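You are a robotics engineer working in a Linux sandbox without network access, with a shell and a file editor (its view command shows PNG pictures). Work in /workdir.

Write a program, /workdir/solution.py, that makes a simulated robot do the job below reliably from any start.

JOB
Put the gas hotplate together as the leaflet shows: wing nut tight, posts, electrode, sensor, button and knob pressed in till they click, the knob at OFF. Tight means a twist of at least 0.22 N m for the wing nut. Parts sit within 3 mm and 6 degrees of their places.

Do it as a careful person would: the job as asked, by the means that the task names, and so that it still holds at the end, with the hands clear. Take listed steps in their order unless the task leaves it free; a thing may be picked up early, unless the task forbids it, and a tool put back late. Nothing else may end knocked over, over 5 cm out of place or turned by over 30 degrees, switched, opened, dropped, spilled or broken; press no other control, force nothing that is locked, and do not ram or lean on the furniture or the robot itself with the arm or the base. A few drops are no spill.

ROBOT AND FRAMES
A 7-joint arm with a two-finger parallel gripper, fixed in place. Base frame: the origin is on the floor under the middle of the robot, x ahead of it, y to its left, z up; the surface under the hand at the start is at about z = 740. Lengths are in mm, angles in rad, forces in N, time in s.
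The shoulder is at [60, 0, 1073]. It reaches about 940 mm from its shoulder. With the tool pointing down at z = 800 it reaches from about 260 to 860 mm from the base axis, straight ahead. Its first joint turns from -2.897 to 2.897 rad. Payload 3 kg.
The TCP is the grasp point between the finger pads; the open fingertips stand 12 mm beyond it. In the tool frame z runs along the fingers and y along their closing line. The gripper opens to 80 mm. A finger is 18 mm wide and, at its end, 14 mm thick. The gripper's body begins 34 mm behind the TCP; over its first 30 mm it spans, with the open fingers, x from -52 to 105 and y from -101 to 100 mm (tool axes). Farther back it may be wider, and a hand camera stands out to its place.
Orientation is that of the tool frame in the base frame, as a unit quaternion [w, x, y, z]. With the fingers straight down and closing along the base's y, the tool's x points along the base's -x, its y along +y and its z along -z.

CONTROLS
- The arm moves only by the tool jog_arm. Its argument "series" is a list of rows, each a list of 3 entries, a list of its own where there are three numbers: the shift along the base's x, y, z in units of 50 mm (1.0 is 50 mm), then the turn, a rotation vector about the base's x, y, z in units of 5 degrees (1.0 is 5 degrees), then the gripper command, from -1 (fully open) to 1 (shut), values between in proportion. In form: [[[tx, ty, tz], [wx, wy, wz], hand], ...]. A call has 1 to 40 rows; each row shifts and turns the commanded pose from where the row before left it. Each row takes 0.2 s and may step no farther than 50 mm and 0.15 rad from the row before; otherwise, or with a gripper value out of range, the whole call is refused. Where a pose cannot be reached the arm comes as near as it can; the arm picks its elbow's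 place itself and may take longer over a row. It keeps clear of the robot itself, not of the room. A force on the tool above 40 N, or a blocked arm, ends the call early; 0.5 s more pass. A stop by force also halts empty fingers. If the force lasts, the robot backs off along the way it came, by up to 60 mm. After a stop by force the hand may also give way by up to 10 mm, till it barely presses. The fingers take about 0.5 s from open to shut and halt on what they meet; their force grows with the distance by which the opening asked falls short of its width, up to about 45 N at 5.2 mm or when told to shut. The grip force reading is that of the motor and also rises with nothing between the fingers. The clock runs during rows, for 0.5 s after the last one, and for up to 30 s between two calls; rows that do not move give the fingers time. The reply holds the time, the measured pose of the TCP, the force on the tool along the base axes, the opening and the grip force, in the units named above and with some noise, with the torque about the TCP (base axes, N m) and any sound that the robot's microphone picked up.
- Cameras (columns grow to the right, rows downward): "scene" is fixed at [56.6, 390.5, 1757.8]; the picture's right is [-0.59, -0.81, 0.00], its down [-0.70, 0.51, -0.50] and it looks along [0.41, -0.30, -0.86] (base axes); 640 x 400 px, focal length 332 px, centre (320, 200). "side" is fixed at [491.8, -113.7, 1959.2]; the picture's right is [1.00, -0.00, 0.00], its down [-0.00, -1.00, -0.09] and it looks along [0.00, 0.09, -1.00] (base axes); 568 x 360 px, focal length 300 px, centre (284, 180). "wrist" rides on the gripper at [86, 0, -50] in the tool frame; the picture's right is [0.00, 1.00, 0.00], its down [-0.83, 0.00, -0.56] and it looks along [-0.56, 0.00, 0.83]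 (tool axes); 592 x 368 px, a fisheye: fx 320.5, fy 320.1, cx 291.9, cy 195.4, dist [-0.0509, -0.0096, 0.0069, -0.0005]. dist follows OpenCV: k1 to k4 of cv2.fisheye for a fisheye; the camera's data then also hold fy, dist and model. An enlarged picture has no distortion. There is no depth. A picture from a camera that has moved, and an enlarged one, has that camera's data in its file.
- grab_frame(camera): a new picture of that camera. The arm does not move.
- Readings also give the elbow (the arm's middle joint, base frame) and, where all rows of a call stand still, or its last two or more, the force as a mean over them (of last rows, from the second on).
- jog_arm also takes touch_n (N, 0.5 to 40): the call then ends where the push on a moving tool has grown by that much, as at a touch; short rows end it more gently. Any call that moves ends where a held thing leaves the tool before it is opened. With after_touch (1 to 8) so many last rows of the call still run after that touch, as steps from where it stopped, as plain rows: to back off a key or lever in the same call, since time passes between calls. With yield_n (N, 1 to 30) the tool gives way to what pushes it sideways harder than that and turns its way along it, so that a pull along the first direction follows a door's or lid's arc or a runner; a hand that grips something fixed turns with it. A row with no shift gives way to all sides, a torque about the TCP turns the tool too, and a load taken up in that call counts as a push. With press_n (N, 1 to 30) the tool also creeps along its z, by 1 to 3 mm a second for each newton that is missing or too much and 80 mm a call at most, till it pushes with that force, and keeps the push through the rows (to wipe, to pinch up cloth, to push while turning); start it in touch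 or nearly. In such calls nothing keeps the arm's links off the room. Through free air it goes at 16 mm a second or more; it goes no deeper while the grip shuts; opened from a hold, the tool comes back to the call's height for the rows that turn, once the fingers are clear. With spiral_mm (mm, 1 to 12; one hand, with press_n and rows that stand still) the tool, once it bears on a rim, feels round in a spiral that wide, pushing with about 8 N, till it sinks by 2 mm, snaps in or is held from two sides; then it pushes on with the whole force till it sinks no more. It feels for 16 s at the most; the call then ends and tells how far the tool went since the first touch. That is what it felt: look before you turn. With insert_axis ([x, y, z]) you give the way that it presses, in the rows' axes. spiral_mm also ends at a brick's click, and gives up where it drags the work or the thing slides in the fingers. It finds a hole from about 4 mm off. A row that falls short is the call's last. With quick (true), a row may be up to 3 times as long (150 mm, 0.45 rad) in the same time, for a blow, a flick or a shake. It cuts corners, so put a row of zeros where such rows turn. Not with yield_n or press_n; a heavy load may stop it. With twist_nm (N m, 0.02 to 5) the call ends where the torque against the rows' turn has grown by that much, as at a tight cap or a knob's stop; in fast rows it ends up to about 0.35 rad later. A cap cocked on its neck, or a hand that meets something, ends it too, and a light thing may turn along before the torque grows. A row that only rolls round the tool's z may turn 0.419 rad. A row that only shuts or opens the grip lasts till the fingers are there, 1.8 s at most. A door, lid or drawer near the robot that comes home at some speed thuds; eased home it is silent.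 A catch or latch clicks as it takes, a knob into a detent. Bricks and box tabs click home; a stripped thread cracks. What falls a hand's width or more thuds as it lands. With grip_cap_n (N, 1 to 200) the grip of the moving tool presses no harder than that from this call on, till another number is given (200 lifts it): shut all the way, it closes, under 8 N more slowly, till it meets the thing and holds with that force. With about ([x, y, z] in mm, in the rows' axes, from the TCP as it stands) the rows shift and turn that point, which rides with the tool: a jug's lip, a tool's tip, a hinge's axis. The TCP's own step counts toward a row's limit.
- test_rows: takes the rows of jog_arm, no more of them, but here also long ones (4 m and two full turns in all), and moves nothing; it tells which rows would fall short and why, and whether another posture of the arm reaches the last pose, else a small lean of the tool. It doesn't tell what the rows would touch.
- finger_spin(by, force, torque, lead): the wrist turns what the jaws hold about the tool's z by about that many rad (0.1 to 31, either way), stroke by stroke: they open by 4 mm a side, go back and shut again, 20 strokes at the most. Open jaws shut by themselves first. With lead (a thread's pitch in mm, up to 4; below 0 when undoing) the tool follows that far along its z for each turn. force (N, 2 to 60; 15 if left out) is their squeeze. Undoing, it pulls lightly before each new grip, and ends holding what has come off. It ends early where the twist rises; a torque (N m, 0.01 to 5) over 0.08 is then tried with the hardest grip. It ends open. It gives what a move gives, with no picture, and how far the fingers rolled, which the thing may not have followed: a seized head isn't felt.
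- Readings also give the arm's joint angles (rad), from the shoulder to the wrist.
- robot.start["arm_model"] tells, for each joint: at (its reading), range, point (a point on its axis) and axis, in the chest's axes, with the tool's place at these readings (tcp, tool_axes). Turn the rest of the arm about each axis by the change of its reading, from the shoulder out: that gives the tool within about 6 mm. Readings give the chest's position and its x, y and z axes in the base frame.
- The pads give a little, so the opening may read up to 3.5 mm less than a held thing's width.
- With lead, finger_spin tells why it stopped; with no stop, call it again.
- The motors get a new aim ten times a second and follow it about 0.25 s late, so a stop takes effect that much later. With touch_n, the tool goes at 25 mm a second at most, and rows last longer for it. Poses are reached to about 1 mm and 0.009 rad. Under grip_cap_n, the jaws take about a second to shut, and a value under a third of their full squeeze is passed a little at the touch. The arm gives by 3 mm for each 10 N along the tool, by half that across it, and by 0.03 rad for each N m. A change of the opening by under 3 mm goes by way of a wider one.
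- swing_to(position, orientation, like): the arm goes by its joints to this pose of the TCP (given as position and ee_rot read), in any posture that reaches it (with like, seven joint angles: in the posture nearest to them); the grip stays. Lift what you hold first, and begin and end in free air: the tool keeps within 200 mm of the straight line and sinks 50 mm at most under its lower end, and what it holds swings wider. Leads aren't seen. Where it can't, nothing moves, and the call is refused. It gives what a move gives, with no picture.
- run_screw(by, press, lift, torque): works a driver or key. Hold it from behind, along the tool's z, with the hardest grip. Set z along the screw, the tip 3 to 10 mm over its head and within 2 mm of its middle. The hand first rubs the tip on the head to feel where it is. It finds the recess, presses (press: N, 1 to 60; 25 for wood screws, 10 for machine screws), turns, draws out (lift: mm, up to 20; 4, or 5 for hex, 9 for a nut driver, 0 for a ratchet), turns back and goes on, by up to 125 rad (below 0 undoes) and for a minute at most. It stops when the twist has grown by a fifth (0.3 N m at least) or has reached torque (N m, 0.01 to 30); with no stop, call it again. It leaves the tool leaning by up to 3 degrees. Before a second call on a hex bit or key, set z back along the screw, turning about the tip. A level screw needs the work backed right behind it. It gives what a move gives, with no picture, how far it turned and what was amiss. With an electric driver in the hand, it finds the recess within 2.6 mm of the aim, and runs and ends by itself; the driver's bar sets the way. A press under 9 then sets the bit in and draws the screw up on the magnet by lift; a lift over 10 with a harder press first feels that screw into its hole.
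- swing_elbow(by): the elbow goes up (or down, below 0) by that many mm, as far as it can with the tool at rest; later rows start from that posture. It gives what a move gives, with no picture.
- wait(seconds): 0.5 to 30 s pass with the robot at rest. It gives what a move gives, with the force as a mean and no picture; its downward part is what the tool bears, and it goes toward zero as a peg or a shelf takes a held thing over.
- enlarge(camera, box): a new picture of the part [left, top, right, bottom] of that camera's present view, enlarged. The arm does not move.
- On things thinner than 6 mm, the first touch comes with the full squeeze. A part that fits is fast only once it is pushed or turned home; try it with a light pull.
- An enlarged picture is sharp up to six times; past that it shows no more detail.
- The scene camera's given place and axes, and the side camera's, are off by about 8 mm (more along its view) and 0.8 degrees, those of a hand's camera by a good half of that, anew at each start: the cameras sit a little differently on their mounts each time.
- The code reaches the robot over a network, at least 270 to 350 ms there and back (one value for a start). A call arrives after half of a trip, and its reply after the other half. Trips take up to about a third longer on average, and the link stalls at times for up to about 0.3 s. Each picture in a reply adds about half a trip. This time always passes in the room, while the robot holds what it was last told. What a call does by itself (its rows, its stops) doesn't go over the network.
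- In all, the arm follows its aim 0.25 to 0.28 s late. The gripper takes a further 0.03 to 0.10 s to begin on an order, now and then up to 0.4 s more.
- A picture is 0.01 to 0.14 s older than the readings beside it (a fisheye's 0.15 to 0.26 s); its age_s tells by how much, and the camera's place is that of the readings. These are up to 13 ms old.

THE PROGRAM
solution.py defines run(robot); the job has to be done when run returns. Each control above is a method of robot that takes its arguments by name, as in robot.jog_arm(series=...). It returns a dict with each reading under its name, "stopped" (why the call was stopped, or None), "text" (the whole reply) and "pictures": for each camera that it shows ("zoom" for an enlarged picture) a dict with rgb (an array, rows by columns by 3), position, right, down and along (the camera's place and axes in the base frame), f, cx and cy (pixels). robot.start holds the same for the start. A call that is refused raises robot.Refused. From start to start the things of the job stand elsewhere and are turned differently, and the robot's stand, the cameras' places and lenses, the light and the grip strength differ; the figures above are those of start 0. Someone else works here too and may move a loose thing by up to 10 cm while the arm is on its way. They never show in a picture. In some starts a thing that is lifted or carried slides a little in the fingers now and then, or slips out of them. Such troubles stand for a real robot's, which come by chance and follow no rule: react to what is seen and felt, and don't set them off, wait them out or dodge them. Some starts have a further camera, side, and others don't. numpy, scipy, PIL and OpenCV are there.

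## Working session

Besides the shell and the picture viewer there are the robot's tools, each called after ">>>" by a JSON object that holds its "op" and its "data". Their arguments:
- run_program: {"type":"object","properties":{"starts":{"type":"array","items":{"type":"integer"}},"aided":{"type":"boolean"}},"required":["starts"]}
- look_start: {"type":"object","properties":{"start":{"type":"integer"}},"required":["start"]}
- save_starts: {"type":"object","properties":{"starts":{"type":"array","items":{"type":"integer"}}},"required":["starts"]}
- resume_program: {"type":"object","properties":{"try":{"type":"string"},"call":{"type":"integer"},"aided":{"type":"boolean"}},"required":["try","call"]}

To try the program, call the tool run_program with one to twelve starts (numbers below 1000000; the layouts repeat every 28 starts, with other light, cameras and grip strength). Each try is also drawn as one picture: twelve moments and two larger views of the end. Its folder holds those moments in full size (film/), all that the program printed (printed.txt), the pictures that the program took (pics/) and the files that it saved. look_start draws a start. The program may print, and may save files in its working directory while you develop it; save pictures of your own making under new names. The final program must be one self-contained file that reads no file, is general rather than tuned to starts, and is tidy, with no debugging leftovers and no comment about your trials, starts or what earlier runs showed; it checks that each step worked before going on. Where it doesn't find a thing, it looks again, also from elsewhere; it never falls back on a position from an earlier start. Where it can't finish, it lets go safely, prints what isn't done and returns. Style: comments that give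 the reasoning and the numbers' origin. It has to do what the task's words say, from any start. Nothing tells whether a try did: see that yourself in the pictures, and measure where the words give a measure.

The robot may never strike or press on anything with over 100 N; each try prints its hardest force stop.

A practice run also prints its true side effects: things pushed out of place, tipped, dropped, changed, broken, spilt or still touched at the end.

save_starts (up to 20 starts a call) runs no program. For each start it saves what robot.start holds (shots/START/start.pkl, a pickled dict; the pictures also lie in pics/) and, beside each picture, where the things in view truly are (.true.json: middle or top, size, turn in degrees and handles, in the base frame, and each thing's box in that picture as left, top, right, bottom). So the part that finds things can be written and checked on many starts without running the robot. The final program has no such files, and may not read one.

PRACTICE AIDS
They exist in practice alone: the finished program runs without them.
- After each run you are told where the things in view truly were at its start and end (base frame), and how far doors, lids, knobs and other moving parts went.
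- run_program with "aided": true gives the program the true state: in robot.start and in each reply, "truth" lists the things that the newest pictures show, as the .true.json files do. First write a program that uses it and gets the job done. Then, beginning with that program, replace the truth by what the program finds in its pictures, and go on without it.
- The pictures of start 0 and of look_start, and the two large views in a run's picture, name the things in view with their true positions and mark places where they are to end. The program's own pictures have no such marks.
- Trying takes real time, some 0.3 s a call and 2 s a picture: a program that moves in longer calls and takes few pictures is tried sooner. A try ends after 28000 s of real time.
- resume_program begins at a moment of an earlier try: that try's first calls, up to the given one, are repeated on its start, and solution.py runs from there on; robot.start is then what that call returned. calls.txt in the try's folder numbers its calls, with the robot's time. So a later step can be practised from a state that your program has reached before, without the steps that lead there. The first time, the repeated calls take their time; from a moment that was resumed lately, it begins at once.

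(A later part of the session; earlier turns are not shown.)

```bash
cd /workdir; cat dev/src/10_geometry.py dev/src/20_planner.py dev/src/30_hand.py
```

```text
import re
from collections import namedtuple
from contextlib import suppress
from functools import partial

import cv2
import numpy as np
from scipy import ndimage
from scipy.spatial.transform import Rotation

X, Y, Z = np.eye(3)
TABLE = 740.0  # height of the work surface, as the task gives it


class Trouble(Exception):
    """A step did not work; its caller looks again and retries, or gives up."""


class Stuck(Trouble):
    """Trying again would not help."""


# ---------------------------------------------------------------- geometry
# Poses are 4 x 4 matrices in mm; angles are in degrees unless said otherwise.

def move(x=0.0, y=0.0, z=0.0):
    pose = np.eye(4)
    pose[:3, 3] = x, y, z
    return pose


def turn(axis, degrees):
    pose = np.eye(4)
    pose[:3, :3] = cv2.Rodrigues(np.radians(degrees) * np.asarray(axis, float))[0]
    return pose


def twist(six):
    """The pose of a shift (mm) and a rotation vector (degrees)."""
    return move(*six[:3]) @ turn(six[3:6], 1.0)


def upright(x, y, z, yaw=0.0):
    return move(x, y, z) @ turn(Z, yaw)


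def pointing_down(yaw=0.0, pitch=0.0, roll=0.0):
    """Tool orientation; at yaw 0 the camera is on the -x side, and pitch raises it."""
    return turn(Z, yaw) @ turn(Y, pitch) @ turn(X, roll) @ np.diag([-1.0, 1.0, -1.0, 1.0])


def carry(pose, points):
    """Points through one pose, or through each of a stack of poses."""
    points = np.asarray(points, float)
    if pose.ndim == 2:
        return points @ pose[:3, :3].T + pose[:3, 3]
    return points @ pose[:, :3, :3].transpose(0, 2, 1) + pose[:, None, :3, 3]


def inverse(pose):
    return np.linalg.inv(pose)


def length(vectors):
    return np.linalg.norm(vectors, axis=-1)


def unit(vectors):
    return vectors / (length(vectors)[..., None] + 1e-9)


def polar(radius, bearing):
    return radius * np.cos(np.radians(bearing)), radius * np.sin(np.radians(bearing))


def yaw_of(pose):
    return np.degrees(np.arctan2(pose[1, 0], pose[0, 0]))


def tilt_of(pose):
    return np.degrees(np.arccos(np.clip(pose[2, 2], -1, 1)))


def wrapped(degrees, period=360):
    return (degrees + period / 2) % period - period / 2


def difference(goal, pose):
    """Shift (mm) and rotation vector (degrees), in base axes, from pose to goal."""
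    spin = Rotation.from_matrix(goal[:3, :3] @ pose[:3, :3].T).as_rotvec()
    return goal[:3, 3] - pose[:3, 3], np.degrees(spin)


def shell(low, high, spacing):
    """Points on the faces of a box."""
    axes = [np.linspace(a, b, int(np.ceil((b - a) / spacing)) + 1) for a, b in zip(low, high)]
    faces = []
    for k in range(3):
        ends = [axis[[0, -1]] if j == k else axis for j, axis in enumerate(axes)]
        faces.append(np.stack(np.meshgrid(*ends), -1).reshape(-1, 3))
    return np.unique(np.concatenate(faces), axis=0)


# ---------------------------------------------------------------- kinematics and clearance

class Kinematics:
    """Forward and inverse kinematics of the arm model, for many postures at once."""

    def __init__(self, start):
        model = start["arm_model"]
        chest = move(*start["chest position"])
        chest[:3, :3] = np.array(start["chest axes"]).T
        self.zero = np.array(model["at"])
        self.low, self.high = np.array(model["range"]).T
        self.points = carry(chest, model["point"])
        self.axes = unit(np.array(model["axis"]) @ chest[:3, :3].T)
        tool = move(*model["tcp"])
        tool[:3, :3] = Rotation.from_matrix(np.array(model["tool_axes"]).T).as_matrix()
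        self.tool = chest @ tool

    def forward(self, q):
        """Tool poses, and the point and the axis of each joint."""
        pose = np.tile(np.eye(4), (len(q), 1, 1))
        points, axes = [], []
        for point, axis, angle in zip(self.points, self.axes, (q - self.zero).T):
            points.append(pose[:, :3, :3] @ point + pose[:, :3, 3])
            axes.append(pose[:, :3, :3] @ axis)
            cross = np.cross(np.eye(3), axis)
            joint = np.tile(np.eye(4), (len(q), 1, 1))
            joint[:, :3, :3] += (np.sin(angle)[:, None, None] * cross
                                 + (1 - np.cos(angle))[:, None, None] * (cross @ cross))
            joint[:, :3, 3] = point - joint[:, :3, :3] @ point
            pose = pose @ joint
        return pose @ self.tool, np.stack(points, 1), np.stack(axes, 1)

    def jacobian(self, q):
        """Tool poses and Jacobians, with 300 mm weighed like one radian."""
        pose, points, axes = self.forward(q)
        linear = np.cross(axes, pose[:, None, :3, 3] - points) / 300
        return pose, np.concatenate([linear, axes], 2).transpose(0, 2, 1)

    def solve(self, goals, q, rounds=40, relax=0.25):
        """Damped least squares from q; the spare freedom backs away from the joints' ends."""
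        q = np.array(q, float)
        for k in range(rounds + 1):
            pose, jac = self.jacobian(q)
            spin = Rotation.from_matrix(goals[:, :3, :3] @ pose[:, :3, :3].transpose(0, 2, 1))
            error = np.hstack([(goals[:, :3, 3] - pose[:, :3, 3]) / 300, spin.as_rotvec()])
            if k == rounds:
                return q, length(error) < 0.004
            wish = 2 * (np.maximum(self.low + 0.6 - q, 0) - np.maximum(q - self.high + 0.6, 0))
            wish[:, 2] -= 0.4 * q[:, 2]  # keeps the elbow up
            wish *= relax if k < rounds - 6 else 0
            rest = error[..., None] - jac @ wish[..., None]
            square = jac @ jac.transpose(0, 2, 1) + 2e-3 * np.eye(6)
            step = wish + (jac.transpose(0, 2, 1) @ np.linalg.solve(square, rest))[..., 0]
            step *= np.minimum(1, 0.5 / (np.abs(step).max(1, keepdims=True) + 1e-9))
            q = np.clip(q + step, self.low, self.high)

    def strain(self, q):
        """Cost of a posture: near a joint's end, near a singular one, or with the elbow low."""
        room = np.minimum(q - self.low, self.high - q).min(1)
        agility = np.linalg.svd(self.jacobian(q)[1], compute_uv=False)[:, -1]
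        cost = 12 * np.maximum(0.45 - room, 0) + 20 * np.maximum(0.25 - agility, 0) + 0.5 * q[:, 2] ** 2
        return np.where((room > 0.08) & (agility > 0.07), cost, np.inf)

    def postures(self, goals):
        """The best of a few elbow-up postures for each pose, and its cost (inf: out of reach)."""
        offset = goals[:, :3, 3] - 200 * goals[:, :3, 2] - self.points[0]
        bearing = np.arctan2(offset[:, 1], offset[:, 0])
        yaw = np.arctan2(goals[:, 1, 0] * -1 - goals[:, 0, 1], goals[:, 1, 1] - goals[:, 0, 0])
        middle = (self.low[6] + self.high[6]) / 2
        seeds = []
        for swivel, extra in ((0, 0), (0.7, 0.7), (-0.7, -0.7)):
            q = np.tile([0, 0.2, swivel, 1.9, 0, 1.0, 0], (len(goals), 1))
            q[:, 0] = bearing - 0.8 * swivel
            q[:, 6] = middle + wrapped(bearing - yaw + extra - middle, 2 * np.pi)
            seeds.append(np.clip(q, self.low, self.high))
        q, solved = self.solve(np.tile(goals, (3, 1, 1)), np.concatenate(seeds))
        cost = np.where(solved, self.strain(q), np.inf).reshape(3, -1)
        best, each = cost.argmin(0), np.arange(len(goals))
        return q.reshape(3, -1, 7)[best, each], cost[best, each]

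    def spare_reach(self, goals):
        """How much farther the arm could stretch at each pose, whatever the joints' ends."""
        shoulder, elbow, wrist = self.points[[1, 3, 5]]
        offset, seen = carry(inverse(self.tool), wrist), carry(inverse(goals), shoulder[None])[:, 0]
        needed = np.hypot(length(seen[:, :2]) - length(offset[:2]), seen[:, 2] - offset[2])
        return length(elbow - shoulder) + length(wrist - elbow) - needed

    def links(self, q):
        """Tool poses, and points on the undersides of balls that cover the forearm and the wrist."""
        pose, points, axes = self.forward(q)
        elbow, wrist = points[:, 3], points[:, 5]
        balls = [elbow + t * (wrist - elbow) for t in (0, 0.35, 0.7, 1)]
        balls += [wrist + side * axes[:, 5] for side in (-70, 70)]
        balls += [pose[:, :3, 3] - back * pose[:, :3, 2] for back in (130, 200, 250)]
        bowl = [(*polar(55 * np.cos(dip), bearing), -55 * np.sin(dip))
                for dip, step in ((0, 30), (0.55, 36), (1.1, 72), (1.57, 360)) for bearing in range(0, 360, step)]
        return pose, (np.stack(balls, 1)[:, :, None] + bowl).reshape(len(q), -1, 3)


# The gripper's body, its flange, the bracket behind and the camera in the tool frame: the task's
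# figures, refined by touching the table's edge with each side.
PALM = np.concatenate([shell((-17, -96, -42), (17, 96, -34), 8), shell((-21, -101, -70), (21, 101, -42), 10),
                       shell((-24, -101, -100), (24, 101, -70), 15), shell((-30, -50, -110), (30, 50, -70), 15),
                       shell((-52, -16, -105), (-21, 16, -43), 10),
                       shell((21, -16, -60), (100, 16, -47), 8), shell((30, -14, -100), (109, 14, -62), 12)])
# A finger is 18 x 14 mm at the tip and 21 x 26 mm at the root.
FINGER = shell((-9, 0, -34), (9, 14, 12), 4.7)
FINGER[:, :2] *= 1 + (12 - FINGER[:, 2:]) / (320, 54)
TIP = FINGER[FINGER[:, 2] == 12]


def finger_points(opening, finger=FINGER):
    """Both fingers at this opening, or at each of several."""
    points = finger + np.multiply.outer(opening, Y)[..., None, :] / 2
    return np.concatenate([points, points * [1, -1, 1]], -2)


class HeightMap:
    """The highest thing over each 2 mm cell; hands come and go vertically, so that suffices."""
    CELL, CORNER, SIZE = 2.0, np.array([-300.0, -1200.0]), (800, 1200)

    def __init__(self):
        self.heights = np.full(self.SIZE, TABLE, np.float32)
        self.grown = {}

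    def cells(self, points):
        index = np.rint((points[..., :2] - self.CORNER) / self.CELL).astype(np.int32)
        return np.clip(index[..., 0], 0, self.SIZE[0] - 1), np.clip(index[..., 1], 0, self.SIZE[1] - 1)

    def add(self, points):
        np.maximum.at(self.heights, self.cells(points), points[:, 2])

    def places(self):
        return np.dstack([np.indices(self.SIZE).transpose(1, 2, 0) * self.CELL + self.CORNER, self.heights])

    def under(self, points):
        return self.heights[self.cells(points)]

    def headroom(self, points, aside):
        """For each set of points: its least height above all that is within that distance to the side."""
        if aside not in self.grown:
            size = 2 * int(round(aside / self.CELL)) + 1
            self.grown[aside] = cv2.dilate(self.heights, cv2.getStructuringElement(cv2.MORPH_ELLIPSE, (size, size)))
        return (points[..., 2] - self.grown[aside][self.cells(points)]).min(-1)

    def clears(self, points, aside, above):
        return self.headroom(points, aside) >= above

    def crowding(self, poses, opening):
        """Cost of the hand's nearness to things at each pose (inf: too near)."""
        fingers = carry(poses, finger_points(opening))
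        cost = np.where(self.clears(fingers, 2, 0.8), 2.0 * ~self.clears(fingers, 4, 0.8), np.inf)
        free = np.isfinite(cost)
        if free.any():
            palm = carry(poses[free], PALM)
            extra = 3.0 * ~self.clears(palm, 10, 7) + 1.0 * ~self.clears(palm, 20, 7)
            cost[free] += np.where(self.clears(palm, 6, 3), extra, np.inf)
        return cost


# ---------------------------------------------------------------- motion

class Hand:
    """The robot's controls, with the pose that it was last told to take."""

    def __init__(self, robot):
        self.robot = robot
        self.kin = Kinematics(robot.start)
        self.opening = 80.0  # as commanded
        self.load = None  # points of the held thing in the tool frame
        self.held_width = 0.0
        self.snapped = False
        self.note(robot.start)
        self.aim = self.pose

    def note(self, reply):
        w, x, y, z = reply["ee_rot"]
        self.pose = move(*reply["position"])
        self.pose[:3, :3] = Rotation.from_quat([x, y, z, w]).as_matrix()
        self.q = np.array(reply["joint angles"])
        self.width = reply["width"]
        self.force = np.array(reply.get("mean force", reply["wrist_force"]))
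        self.snapped |= any(line.startswith("heard") and "snap" in line for line in reply["text"].split("\n"))
        if self.load is not None and self.width < self.held_width - 4:
            self.load = None
            self.aim = self.pose
            raise Trouble("the part slipped out of the fingers")
        return reply

    def rows(self, goals, step, settle):
        """Rows along straight lines through the goals: step mm and step / 6 degrees each at most."""
        rows, start, grip = [], self.aim, 1 - self.opening / 40
        for goal in goals:
            shift, spin = difference(goal, start)
            count = int(np.ceil(max(length(shift) / step, length(spin) / min(8, max(step / 6, 2)), 1e-6)))
            rows += [[(shift / count / 50).tolist(), (spin / count / 5).tolist(), grip]] * count
            start = goal
        return rows + [[[0, 0, 0], [0, 0, 0], grip]] * settle

    def go(self, *goals, step=40, settle=0, **options):
        """Moves in straight lines; True if it got there without a stop."""
        rows = self.rows(goals, step, settle)
        for first in range(0, len(rows), 40):
            reply = self.note(self.robot.jog_arm(series=rows[first:first + 40], **options))
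            short = "out of reach" in reply["text"] and length(difference(goals[-1], self.pose)[0]) > 3
            if reply["stopped"] or (short and first + 40 >= len(rows)):
                self.aim = self.pose
                return False
        self.aim = self.pose if "press_n" in options else goals[-1]
        return True

    def rise(self, height, **options):
        return self.go(move(z=height) @ self.aim, **options)

    def set_opening(self, opening, **options):
        self.opening = float(np.clip(opening, 0, 80))
        self.go(self.aim, settle=1, **options)

    def release(self, opening):
        self.load = None
        self.set_opening(opening)

    def path_is_free(self, world, start, end):
        """Is the straight line in joint space well clear, for the hand, its load and the arm?"""
        count = int(np.abs(end - start).max() / 0.04) + 3
        poses, balls = self.kin.links(np.linspace(start, end, count))
        parts = [PALM[::3], finger_points(max(self.width, self.opening))[::5]]
        points = np.concatenate(parts + ([] if self.load is None else [self.load]))
        return world.clears(carry(poses, points), 20, 20).all() and world.clears(balls, 20, 20).all()

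    def swing(self, goal, q):
        """One joint move; halved where swing_to's bounds (200 mm aside, 50 mm down) might bend it."""
        places = self.kin.forward(np.linspace(self.q, q, 9))[0][:, :3, 3]
        aside = length(places - np.linspace(places[0], places[-1], 9)).max()
        if aside < 150 and places[:, 2].min() > min(places[0, 2], places[-1, 2]) - 35:
            x, y, z, w = Rotation.from_matrix(goal[:3, :3]).as_quat().tolist()
            try:
                reply = self.note(self.robot.swing_to(position=goal[:3, 3].tolist(),
                                                      orientation=[w, x, y, z], like=q.tolist()))
                self.aim = self.pose if reply["stopped"] else goal
                if reply["stopped"]:
                    raise Trouble("the arm was stopped on its way")
                return
            except self.robot.Refused:
                if np.abs(q - self.q).max() < 0.5:  # so short that a straight move is much the same
                    return self.reach(goal)
        half = (self.q + q) / 2
        self.swing(self.kin.forward(half[None])[0][0], half)
        self.swing(goal, q)

    def reach(self, *goals, **options):
        if not self.go(*goals, **options):
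            raise Trouble("the hand did not get there")

    def travel(self, world, goal, q):
        """Goes up, across by the joints and down to goal, no higher than the things ask for."""
        ups = np.array([0, 30, 60, 100, 150, 210, 280])
        lifted = []
        for pose, posture in ((self.pose, self.q), (goal, q)):
            chain = [posture]
            for up in ups[1:]:
                higher, solved = self.kin.solve((move(z=up) @ pose)[None], chain[-1][None], 10, 0)
                if not solved[0]:
                    break
                chain.append(higher[0])
            lifted.append([(up, posture) for up, posture in zip(ups, chain)
                           if self.path_is_free(world, posture, posture)])
        routes = sorted(((a, b) for a in lifted[0] for b in lifted[1]), key=lambda r: r[0][0] + r[1][0])
        for (up, start), (over, end) in routes:
            if self.path_is_free(world, start, end):
                if up and not self.rise(up, step=25):
                    raise Trouble("the hand could not rise")
                self.swing(move(z=over) @ goal, end)
                if over and not self.go(goal, step=25):
                    raise Trouble("the hand could not come down")
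                return
        raise Trouble("there is no free way")

    def rate(self, world, poses, opening):
        """Postures and costs for working at these poses and coming down on them from above."""
        cost = world.crowding(poses, np.minimum(opening, 80))
        q = np.zeros((len(poses), 7))
        free = np.isfinite(cost)
        if free.any():
            q[free], strain = self.kin.postures(poses[free])
            above, solved = self.kin.solve(move(z=70) @ poses[free], q[free], 10, 0)
            clear = world.clears(self.kin.links(q[free])[1], 10, 10)
            cost[free] += np.where(solved & clear, np.maximum(strain, self.kin.strain(above)), np.inf)
        return q, cost
```

```bash
cd /workdir; cat dev/src/40_vision.py dev/src/50_drum.py
```

```text
# ---------------------------------------------------------------- pictures and outline fitting

class View:
    """One wrist picture, with the camera's pose corrected for how it sits on its mount."""

    def __init__(self, picture, mount, hand):
        # Beyond about twice the camera's own scale, an enlargement only makes edges softer.
        scale = min(1, np.ceil(640 / picture["f"] * 16) / 16)
        self.lens = {key: value * scale if key in ("f", "cx", "cy") else value for key, value in picture.items()}
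        self.rgb = cv2.resize(np.asarray(picture["rgb"]), None, fx=scale, fy=scale, interpolation=cv2.INTER_AREA)
        # The square root evens out contrast between dark and bright parts.
        self.tone = cv2.GaussianBlur(16 * np.sqrt(self.rgb.astype(np.float32) + 8), (0, 0), 0.7)
        logs = np.log(cv2.GaussianBlur(self.rgb.astype(np.float32), (0, 0), 0.9) + 4)
        # Coolness, brightness and redness; ratios of colours are the same in light and in shadow.
        self.hues = logs @ np.float32([[-1, 0, 1], [0, 1, 0], [1, -1, 0]]).T
        u, _, vt = np.linalg.svd(np.array([picture["right"], picture["down"], picture["along"]]).T)
        self.nominal = move(*picture["position"])
        self.nominal[:3, :3] = u @ vt
        self.pose = self.nominal @ mount
        self.tool = hand.pose
        self.open = np.zeros(self.rgb.shape[:2], np.uint8)
        self.open[3:-3, 3:-3] = 1
        for finger in np.split(finger_points(hand.width - 2) * [1.15, 1.03, 1], 2):
            self.hide(carry(hand.pose, finger))

    def hide(self, points):
        """Marks what these points enclose in the picture as not to be trusted."""
        hull = cv2.convexHull(np.rint(np.clip(self.project(points), -3000, 3000)).astype(np.int32))
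        cv2.fillConvexPoly(self.open, hull, 0)

    def project(self, points):
        x, y, z = np.moveaxis((points - self.pose[:3, 3]) @ self.pose[:3, :3], -1, 0)
        lens = self.lens
        if "dist" in lens:
            radius = np.hypot(x, y) + 1e-9
            angle = np.minimum(np.arctan2(radius, z), 1.5)
            scale = angle * np.polyval([*lens["dist"][::-1], 1], angle ** 2) / radius
        else:
            scale = 1 / np.maximum(z, 1e-3)
        return np.stack([lens["cx"] - 0.5 + lens["f"] * scale * x,
                         lens["cy"] - 0.5 + lens.get("fy", lens["f"]) * scale * y], -1)

    def sample(self, image, pixels):
        flat = np.clip(pixels, -9, 2000).astype(np.float32).reshape(-1, pixels.shape[-2], 2)
        found = cv2.remap(image, flat, None, cv2.INTER_LINEAR, borderMode=cv2.BORDER_REPLICATE)
        return found.reshape(pixels.shape[:-1] + image.shape[2:])

    def colours(self, points):
        """Coolness, brightness and redness at these points, and which of them are in view."""
        pixels = self.project(points)
        return self.sample(self.hues, pixels), self.sample(self.open, pixels) > 0

    def edges(self, points, tangents, reach, tint):
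        """Edges across an outline: its pixels and normals, and each edge's offset and weight.

        With a tint (weights for the hues), only edges with more of that on their left count.
        """
        pixels = self.project(points)
        along = unit(self.project(points + 0.3 * tangents) - pixels)
        normals = along[:, ::-1] * [-1, 1]
        steps = np.arange(-reach - 1, reach + 1.01, 0.5)
        across = pixels[:, None] + steps[:, None] * normals[:, None]
        image = self.tone if tint is None else self.hues
        profile = sum(self.sample(image, across + k * along[:, None]) for k in (-1.2, 0, 1.2)) / 3
        fall = profile[:, :-2] - profile[:, 2:]
        slope = length(fall) if tint is None else np.maximum(300 * fall @ tint, 0)
        before, here, after = slope[:, :-2], slope[:, 1:-1], slope[:, 2:]
        peak = (here > before) & (here >= after)
        offsets = steps[2:-2] + peak * 0.25 * (before - after) / np.minimum(before - 2 * here + after, -1e-6)
        # Slopes under 12 levels a pixel are mostly grain of the wood or of the picture.
        weights = peak * here ** 2 / (here ** 2 + 12 ** 2) * np.sqrt(here / 30)
        seen = self.sample(self.open, pixels) > 0
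        return pixels[seen], normals[seen], offsets[seen], weights[seen], seen


# Tints: what sets a thing off from the wooden table.
STEEL, DARK, GREY, WARM, BRASS, RED, BRIGHT = np.float32(
    [(1, 0.3, 0), (1, -0.3, 0), (1, 0, 0), (-1, 0, 0), (-0.7, 0.1, -0.6), (0, 0, 0.7), (0, 0.7, 0)])


def circle(x, y, z, radius, count=24, first=0.0, last=360.0):
    """An outline: rows of a point and its tangent."""
    angles = np.radians(first + (np.arange(count) + 0.5) / count * (last - first))
    cos, sin, zero = np.cos(angles), np.sin(angles), 0 * angles
    return np.stack([x + radius * cos, y + radius * sin, z + zero, -sin, cos, zero], 1)


def segment(start, end, count=8):
    start, end = np.asarray(start, float), np.asarray(end, float)
    share = (np.arange(count)[:, None] + 0.5) / count
    return np.hstack([start + share * (end - start), np.tile(unit(end - start), (count, 1))])


def polygon(corners, count=8):
    return np.vstack([segment(a, b, count) for a, b in zip(corners, np.roll(corners, -1, 0))])


def rectangle(x0, x1, y0, y1, z, count=8):
    return polygon([(x0, y0, z), (x1, y0, z), (x1, y1, z), (x0, y1, z)], count)


def silhouette(eye, radius, low, high, foot=True):
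    """An upright cylinder as seen from the eye, anticlockwise: its two flanks and its ends."""
    bearing, distance = np.degrees(np.arctan2(eye[1], eye[0])), np.hypot(eye[0], eye[1])
    half = np.degrees(np.arccos(min(radius / distance, 1)))
    near, far = (bearing - half, bearing + half), (bearing + half, bearing + 360 - half)
    parts = [circle(0, 0, high, radius, 12, *(far if eye[2] > high else near[::-1]))]
    if distance > 1.5 * radius and distance > 0.1 * eye[2]:
        left, right = (polar(radius, side) for side in near)
        parts += [segment((*right, low), (*right, high)), segment((*left, high), (*left, low))]
        if foot:
            parts.append(circle(0, 0, low, radius, 8, *(near if eye[2] > low else far[::-1])))
    return np.vstack(parts)


def placed(pose, outline):
    return np.hstack([carry(pose, outline[:, :3]), outline[:, 3:] @ pose[:3, :3].T])


def behind_box(eye, points, low, high):
    """Which points does a box hide from the eye?"""
    with np.errstate(divide="ignore", invalid="ignore"):
        hits = (np.array([low, high])[:, None] - points) / (eye - points)
    return np.maximum(hits.min(0).max(1), 0) < np.minimum(hits.max(0).min(1), 1)


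FLAT = (30, 30, 0.01, 0.01, 0.01, 20)  # how far a thing lying on a known level may differ from the guess
FINE = (6, 4, 2.5, 1.5, 1, 0.7)


def fit(views, outline, pose, slack=FLAT, sigmas=FINE, tint=None, mount=None):
    """Moves a pose until its outline lies on edges in all views.

    outline(eye) gives the edges that can be seen from there, in the thing's own frame.
    Each point is drawn to the edges within about sigma pixels, with sigma shrinking.
    Returns the pose and the share of the outline that found an edge; with a mount
    given, that is adjusted as well and returned third.
    """
    spread = np.r_[slack, (8, 8, 8, 1, 1, 1)][:6 if mount is None else 12]
    total, support = np.zeros(len(spread)), 0.0
    for sigma in sigmas:
        rows = []
        for view in views:
            points, tangents = np.hsplit(placed(pose, outline(carry(inverse(pose), view.pose[:3, 3]))), 2)
            pixels, normals, offsets, weights, seen = view.edges(points, tangents, np.ceil(2.5 * sigma + 1), tint)
            points = points[seen]
            pull = np.stack([((view.project(points + 0.1 * axis) - pixels) * normals).sum(1) * 10
                             for axis in (X, Y, Z)], 1)
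            frames = [(pose, 1)] + ([] if mount is None else [(view.pose, -1)])
            jac = [sign * part @ frame[:3, :3] for frame, sign in frames
                   for part in (pull, np.radians(np.cross(points - frame[:3, 3], pull)))]
            rows.append((np.hstack(jac), offsets, weights))
        jac, offsets, weights = (np.concatenate(part) for part in zip(*rows))
        if len(jac) < 8:
            support = 0.0
            break
        change = np.zeros(len(spread))
        for _ in range(6):
            near = weights * np.exp(-0.5 * ((offsets - (jac @ change)[:, None]) / sigma) ** 2)
            mass = near.sum(1)
            target, trust = (near * offsets).sum(1) / (mass + 1e-9), mass / (mass + 0.15)
            normal = (jac.T * trust) @ jac / sigma ** 2 + np.diag(spread ** -2.0)
            change = np.linalg.solve(normal, (jac.T * trust) @ target / sigma ** 2 - total / spread ** 2)
        total, support, pose = total + change, trust.mean(), pose @ twist(change)
        if mount is not None:
            mount = mount @ twist(change[6:])
            for view in views:
                view.pose = view.nominal @ mount
    return (pose, support) if mount is None else (pose, support, mount)


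def spot(view, shape, tint, yaws, centre, reach, cell=2.0, least=0.33):
    """Poses near centre where a level outline lies on edges of its tint, the best first.

    The picture is redrawn as if seen from straight above, at the outline's height, and the
    outline is laid on it everywhere, at each of the yaws.
    """
    steps = np.arange(-reach, reach + cell, cell)
    x, y = np.meshgrid(centre[0] + steps, centre[1] + steps)
    hues, seen = view.colours(np.stack([x, y, np.full(x.shape, TABLE + shape[0, 2])], -1))
    shade = cv2.GaussianBlur(hues @ tint, (0, 0), 0.9)
    slopes = np.array([cv2.Sobel(shade, -1, 1, 0), cv2.Sobel(shade, -1, 0, 1)]) / 8
    slopes *= ndimage.binary_erosion(seen, iterations=2) / np.hypot(np.hypot(*slopes), 0.03)
    scores = []
    for yaw in yaws:
        rows = placed(turn(Z, yaw), shape)
        index = np.rint(rows[:, :2] / cell).astype(int)
        half = np.abs(index).max(0)
        score = 0
        for slope, inward in zip(slopes, (-rows[:, 4], rows[:, 3])):
            kernel = np.zeros(2 * half[::-1] + 1, np.float32)
            np.add.at(kernel, tuple((index + half).T[::-1]), inward / len(rows))
            score = score + cv2.filter2D(slope, -1, kernel, borderType=cv2.BORDER_CONSTANT)
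        scores.append(score)
    best, which = np.max(scores, 0), np.argmax(scores, 0)
    peaks = np.nonzero((best >= ndimage.maximum_filter(best, int(24 / cell))) & (best > least))
    found = [(best[k], upright(x[k], y[k], TABLE, yaws[which[k]])) for k in zip(*peaks)]
    return sorted(found, key=lambda f: -f[0])


# The wrist camera in the tool frame, from the task's figures.
CAMERA = move(86, 0, -50) @ turn(Y, -34.15) @ turn(Z, 90)


class Eye:
    """Takes wrist pictures from chosen sides."""

    def __init__(self, hand):
        self.hand = hand
        self.mount = np.eye(4)

    def picture(self, target=None, radius=None):
        """The whole picture, or an enlarged one that holds a ball of that radius round the target."""
        robot = self.hand.robot
        if target is None:
            return View(robot.grab_frame(camera="wrist")["pictures"]["wrist"], self.mount, self.hand)
        lens = robot.start["pictures"]["wrist"]
        x, y, z = carry(inverse(self.hand.pose @ CAMERA @ self.mount), target)
        scale = lens["f"] * np.arctan2(np.hypot(x, y), z) / (np.hypot(x, y) + 1e-9)
        height, width = lens["rgb"].shape[:2]
        half = int(np.clip(lens["f"] * np.arctan2(radius, length(np.array([x, y, z]))), 50, height // 2 - 1))
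        u = int(np.clip(lens["cx"] + scale * x, half, width - half))
        v = int(np.clip(lens["cy"] + scale * y, half, height - half))
        reply = robot.enlarge(camera="wrist", box=[u - half, v - half, u + half, v + half])
        return View(reply["pictures"]["zoom"], self.mount, self.hand)

    def aim(self, world, target, distance, sides, yaws=range(0, 360, 20), blind=False):
        """Points the camera at the target from the first of these sides that is easy and has a free view.

        A side is a bearing and a tilt off the vertical. Returns the one taken.
        """
        best = None
        for rank, (bearing, tilt) in enumerate(sides):
            frame = move(*target) @ turn((*polar(1, bearing + 90), 0), tilt)
            if not (blind or world.clears(carry(frame, np.outer(np.arange(30, distance, 4), Z)), 4, 0)):
                continue
            back = move(*(-CAMERA[:3, 3] - distance * CAMERA[:3, 2]))
            poses = np.array([frame @ pointing_down(yaw, 34.15) @ back for yaw in yaws])
            q, cost = self.hand.kin.postures(poses)
            cost += 0.5 * length(q - self.hand.q) + rank
            for k in np.argsort(cost):
                if cost[k] < (best[0] if best else np.inf) and self.hand.path_is_free(world, q[k], q[k]):
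                    best = cost[k], poses[k], q[k], (bearing, tilt)
            if best and best[0] < rank + 2.5:
                break
        if not best:
            raise Trouble("the camera cannot be brought there")
        self.hand.travel(world, best[1], best[2])
        return best[3]


# ---------------------------------------------------------------- the drum
# Sizes of all parts were measured in close-ups. The drum's frame stands on the table under
# its stud, with x pointing away from the control box; heights count from the table.

WHITE_SOCKET, COPPER_SOCKET = polar(72, 180), polar(72, -60)
POST_SOCKETS = [polar(118, bearing) for bearing in (0, -120, 120)]
ARM_BEARINGS = (30, -30, 90, -90, 150, -150)
SPARK_STEM, VALVE_SHAFT = (-172.5, -34.0), (-172.5, 25.0)
RIM = circle(0, 0, 77, 133.5, 72)
PANEL = rectangle(-211.5, -142.2, -61.5, 61.5, 59.2, 12)


def drum_outline(eye):
    """Rim, control panel and the mouths of those sockets that the wall does not hide."""
    parts = [circle(*WHITE_SOCKET, 40.4, 9, 16), circle(*WHITE_SOCKET, 39.9, 3.5, 10),
             circle(*COPPER_SOCKET, 40.4, 9, 16), circle(*COPPER_SOCKET, 39.9, 2.5, 10)]
    for socket in POST_SOCKETS:
        parts += [circle(*socket, 34, 11, 16), circle(*socket, 33.5, 4.1, 10)]
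    inside = np.vstack(parts + [PANEL])
    at_rim = inside[:, :3] + (eye - inside[:, :3]) * (77 - inside[:, 2:3]) / (eye[2] - inside[:, 2:3])
    visible = (length(at_rim[:, :2]) < 133) == (length(inside[:, :2]) < 133)
    return np.vstack([inside[visible], RIM[::2]])


def spot_drum(view):
    """The drum in a wide picture: a rim-sized ring with a white panel beside it; or None."""
    panel = shell((-203, -53, 59), (-150, 53, 59), 12)
    found = []
    for _, guess in spot(view, circle(0, 0, 77, 133.5, 200), GREY, [0], (600, 0), 800, 2.5, 0.15)[:6]:
        poses = np.array([guess @ turn(Z, yaw) for yaw in range(0, 360, 2)])
        hues, seen = view.colours(carry(poses, panel))
        whiteness = ndimage.gaussian_filter1d((hues @ [1, 1, 0] * seen).mean(1), 1.5, mode="wrap")
        found.append(fit([view], drum_outline, poses[whiteness.argmax()], sigmas=(3, 2, 1.5, 1, 0.7)))
    pose, support = max(found, key=lambda f: f[1], default=(None, 0))
    return pose if support > 0.4 else None


def column(radius, low, high, inner=0.0):
    """Points on an upright cylinder, or on a tube."""
    points = shell((-radius, -radius, low), (radius, radius, high), 1.4)
    points[:, :2] *= np.minimum(1, radius / (length(points[:, :2]) + 1e-9))[:, None]
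    return points[length(points[:, :2]) >= inner]


# Wall, floor, stud, control box, gas nipple, saddles, sockets and stems.
DRUM_SOLID = np.vstack(
    [column(136, 78, 78, 132), column(133, 23, 23), column(5, 88, 88),
     shell((-212, -62, 60), (-130, 62, 60), 1.4), shell((-172, -86, 45), (-158, -60, 45), 1.4)]
    + [carry(turn(Z, bearing), shell((94, -13, 66), (108, 13, 66), 1.4)) for bearing in ARM_BEARINGS]
    + [column(10, 42, 42) + (*socket, 0) for socket in (WHITE_SOCKET, COPPER_SOCKET)]
    + [column(11, 36, 36) + (*socket, 0) for socket in POST_SOCKETS]
    + [column(5, 73, 73) + (*stem, 0) for stem in (SPARK_STEM, VALVE_SHAFT)])
# The rim and the panel's edges, which shine like steel bars.
DRUM_EDGES = [np.vstack([circle(0, 0, 77, radius, 2, first, first + 20)[:, :3] for radius in (131, 137)])
              for first in range(0, 360, 10)] + [shell((-214, -64, 59), (-138, 64, 61), 200)]
DRUM_HULLS = (np.vstack([circle(0, 0, z, 137, 40)[:, :3] for z in (10, 79)]),
              shell((-214, -64, 15), (-130, 64, 61), 200), shell((-174, -90, 28), (-156, -60, 47), 200))
```

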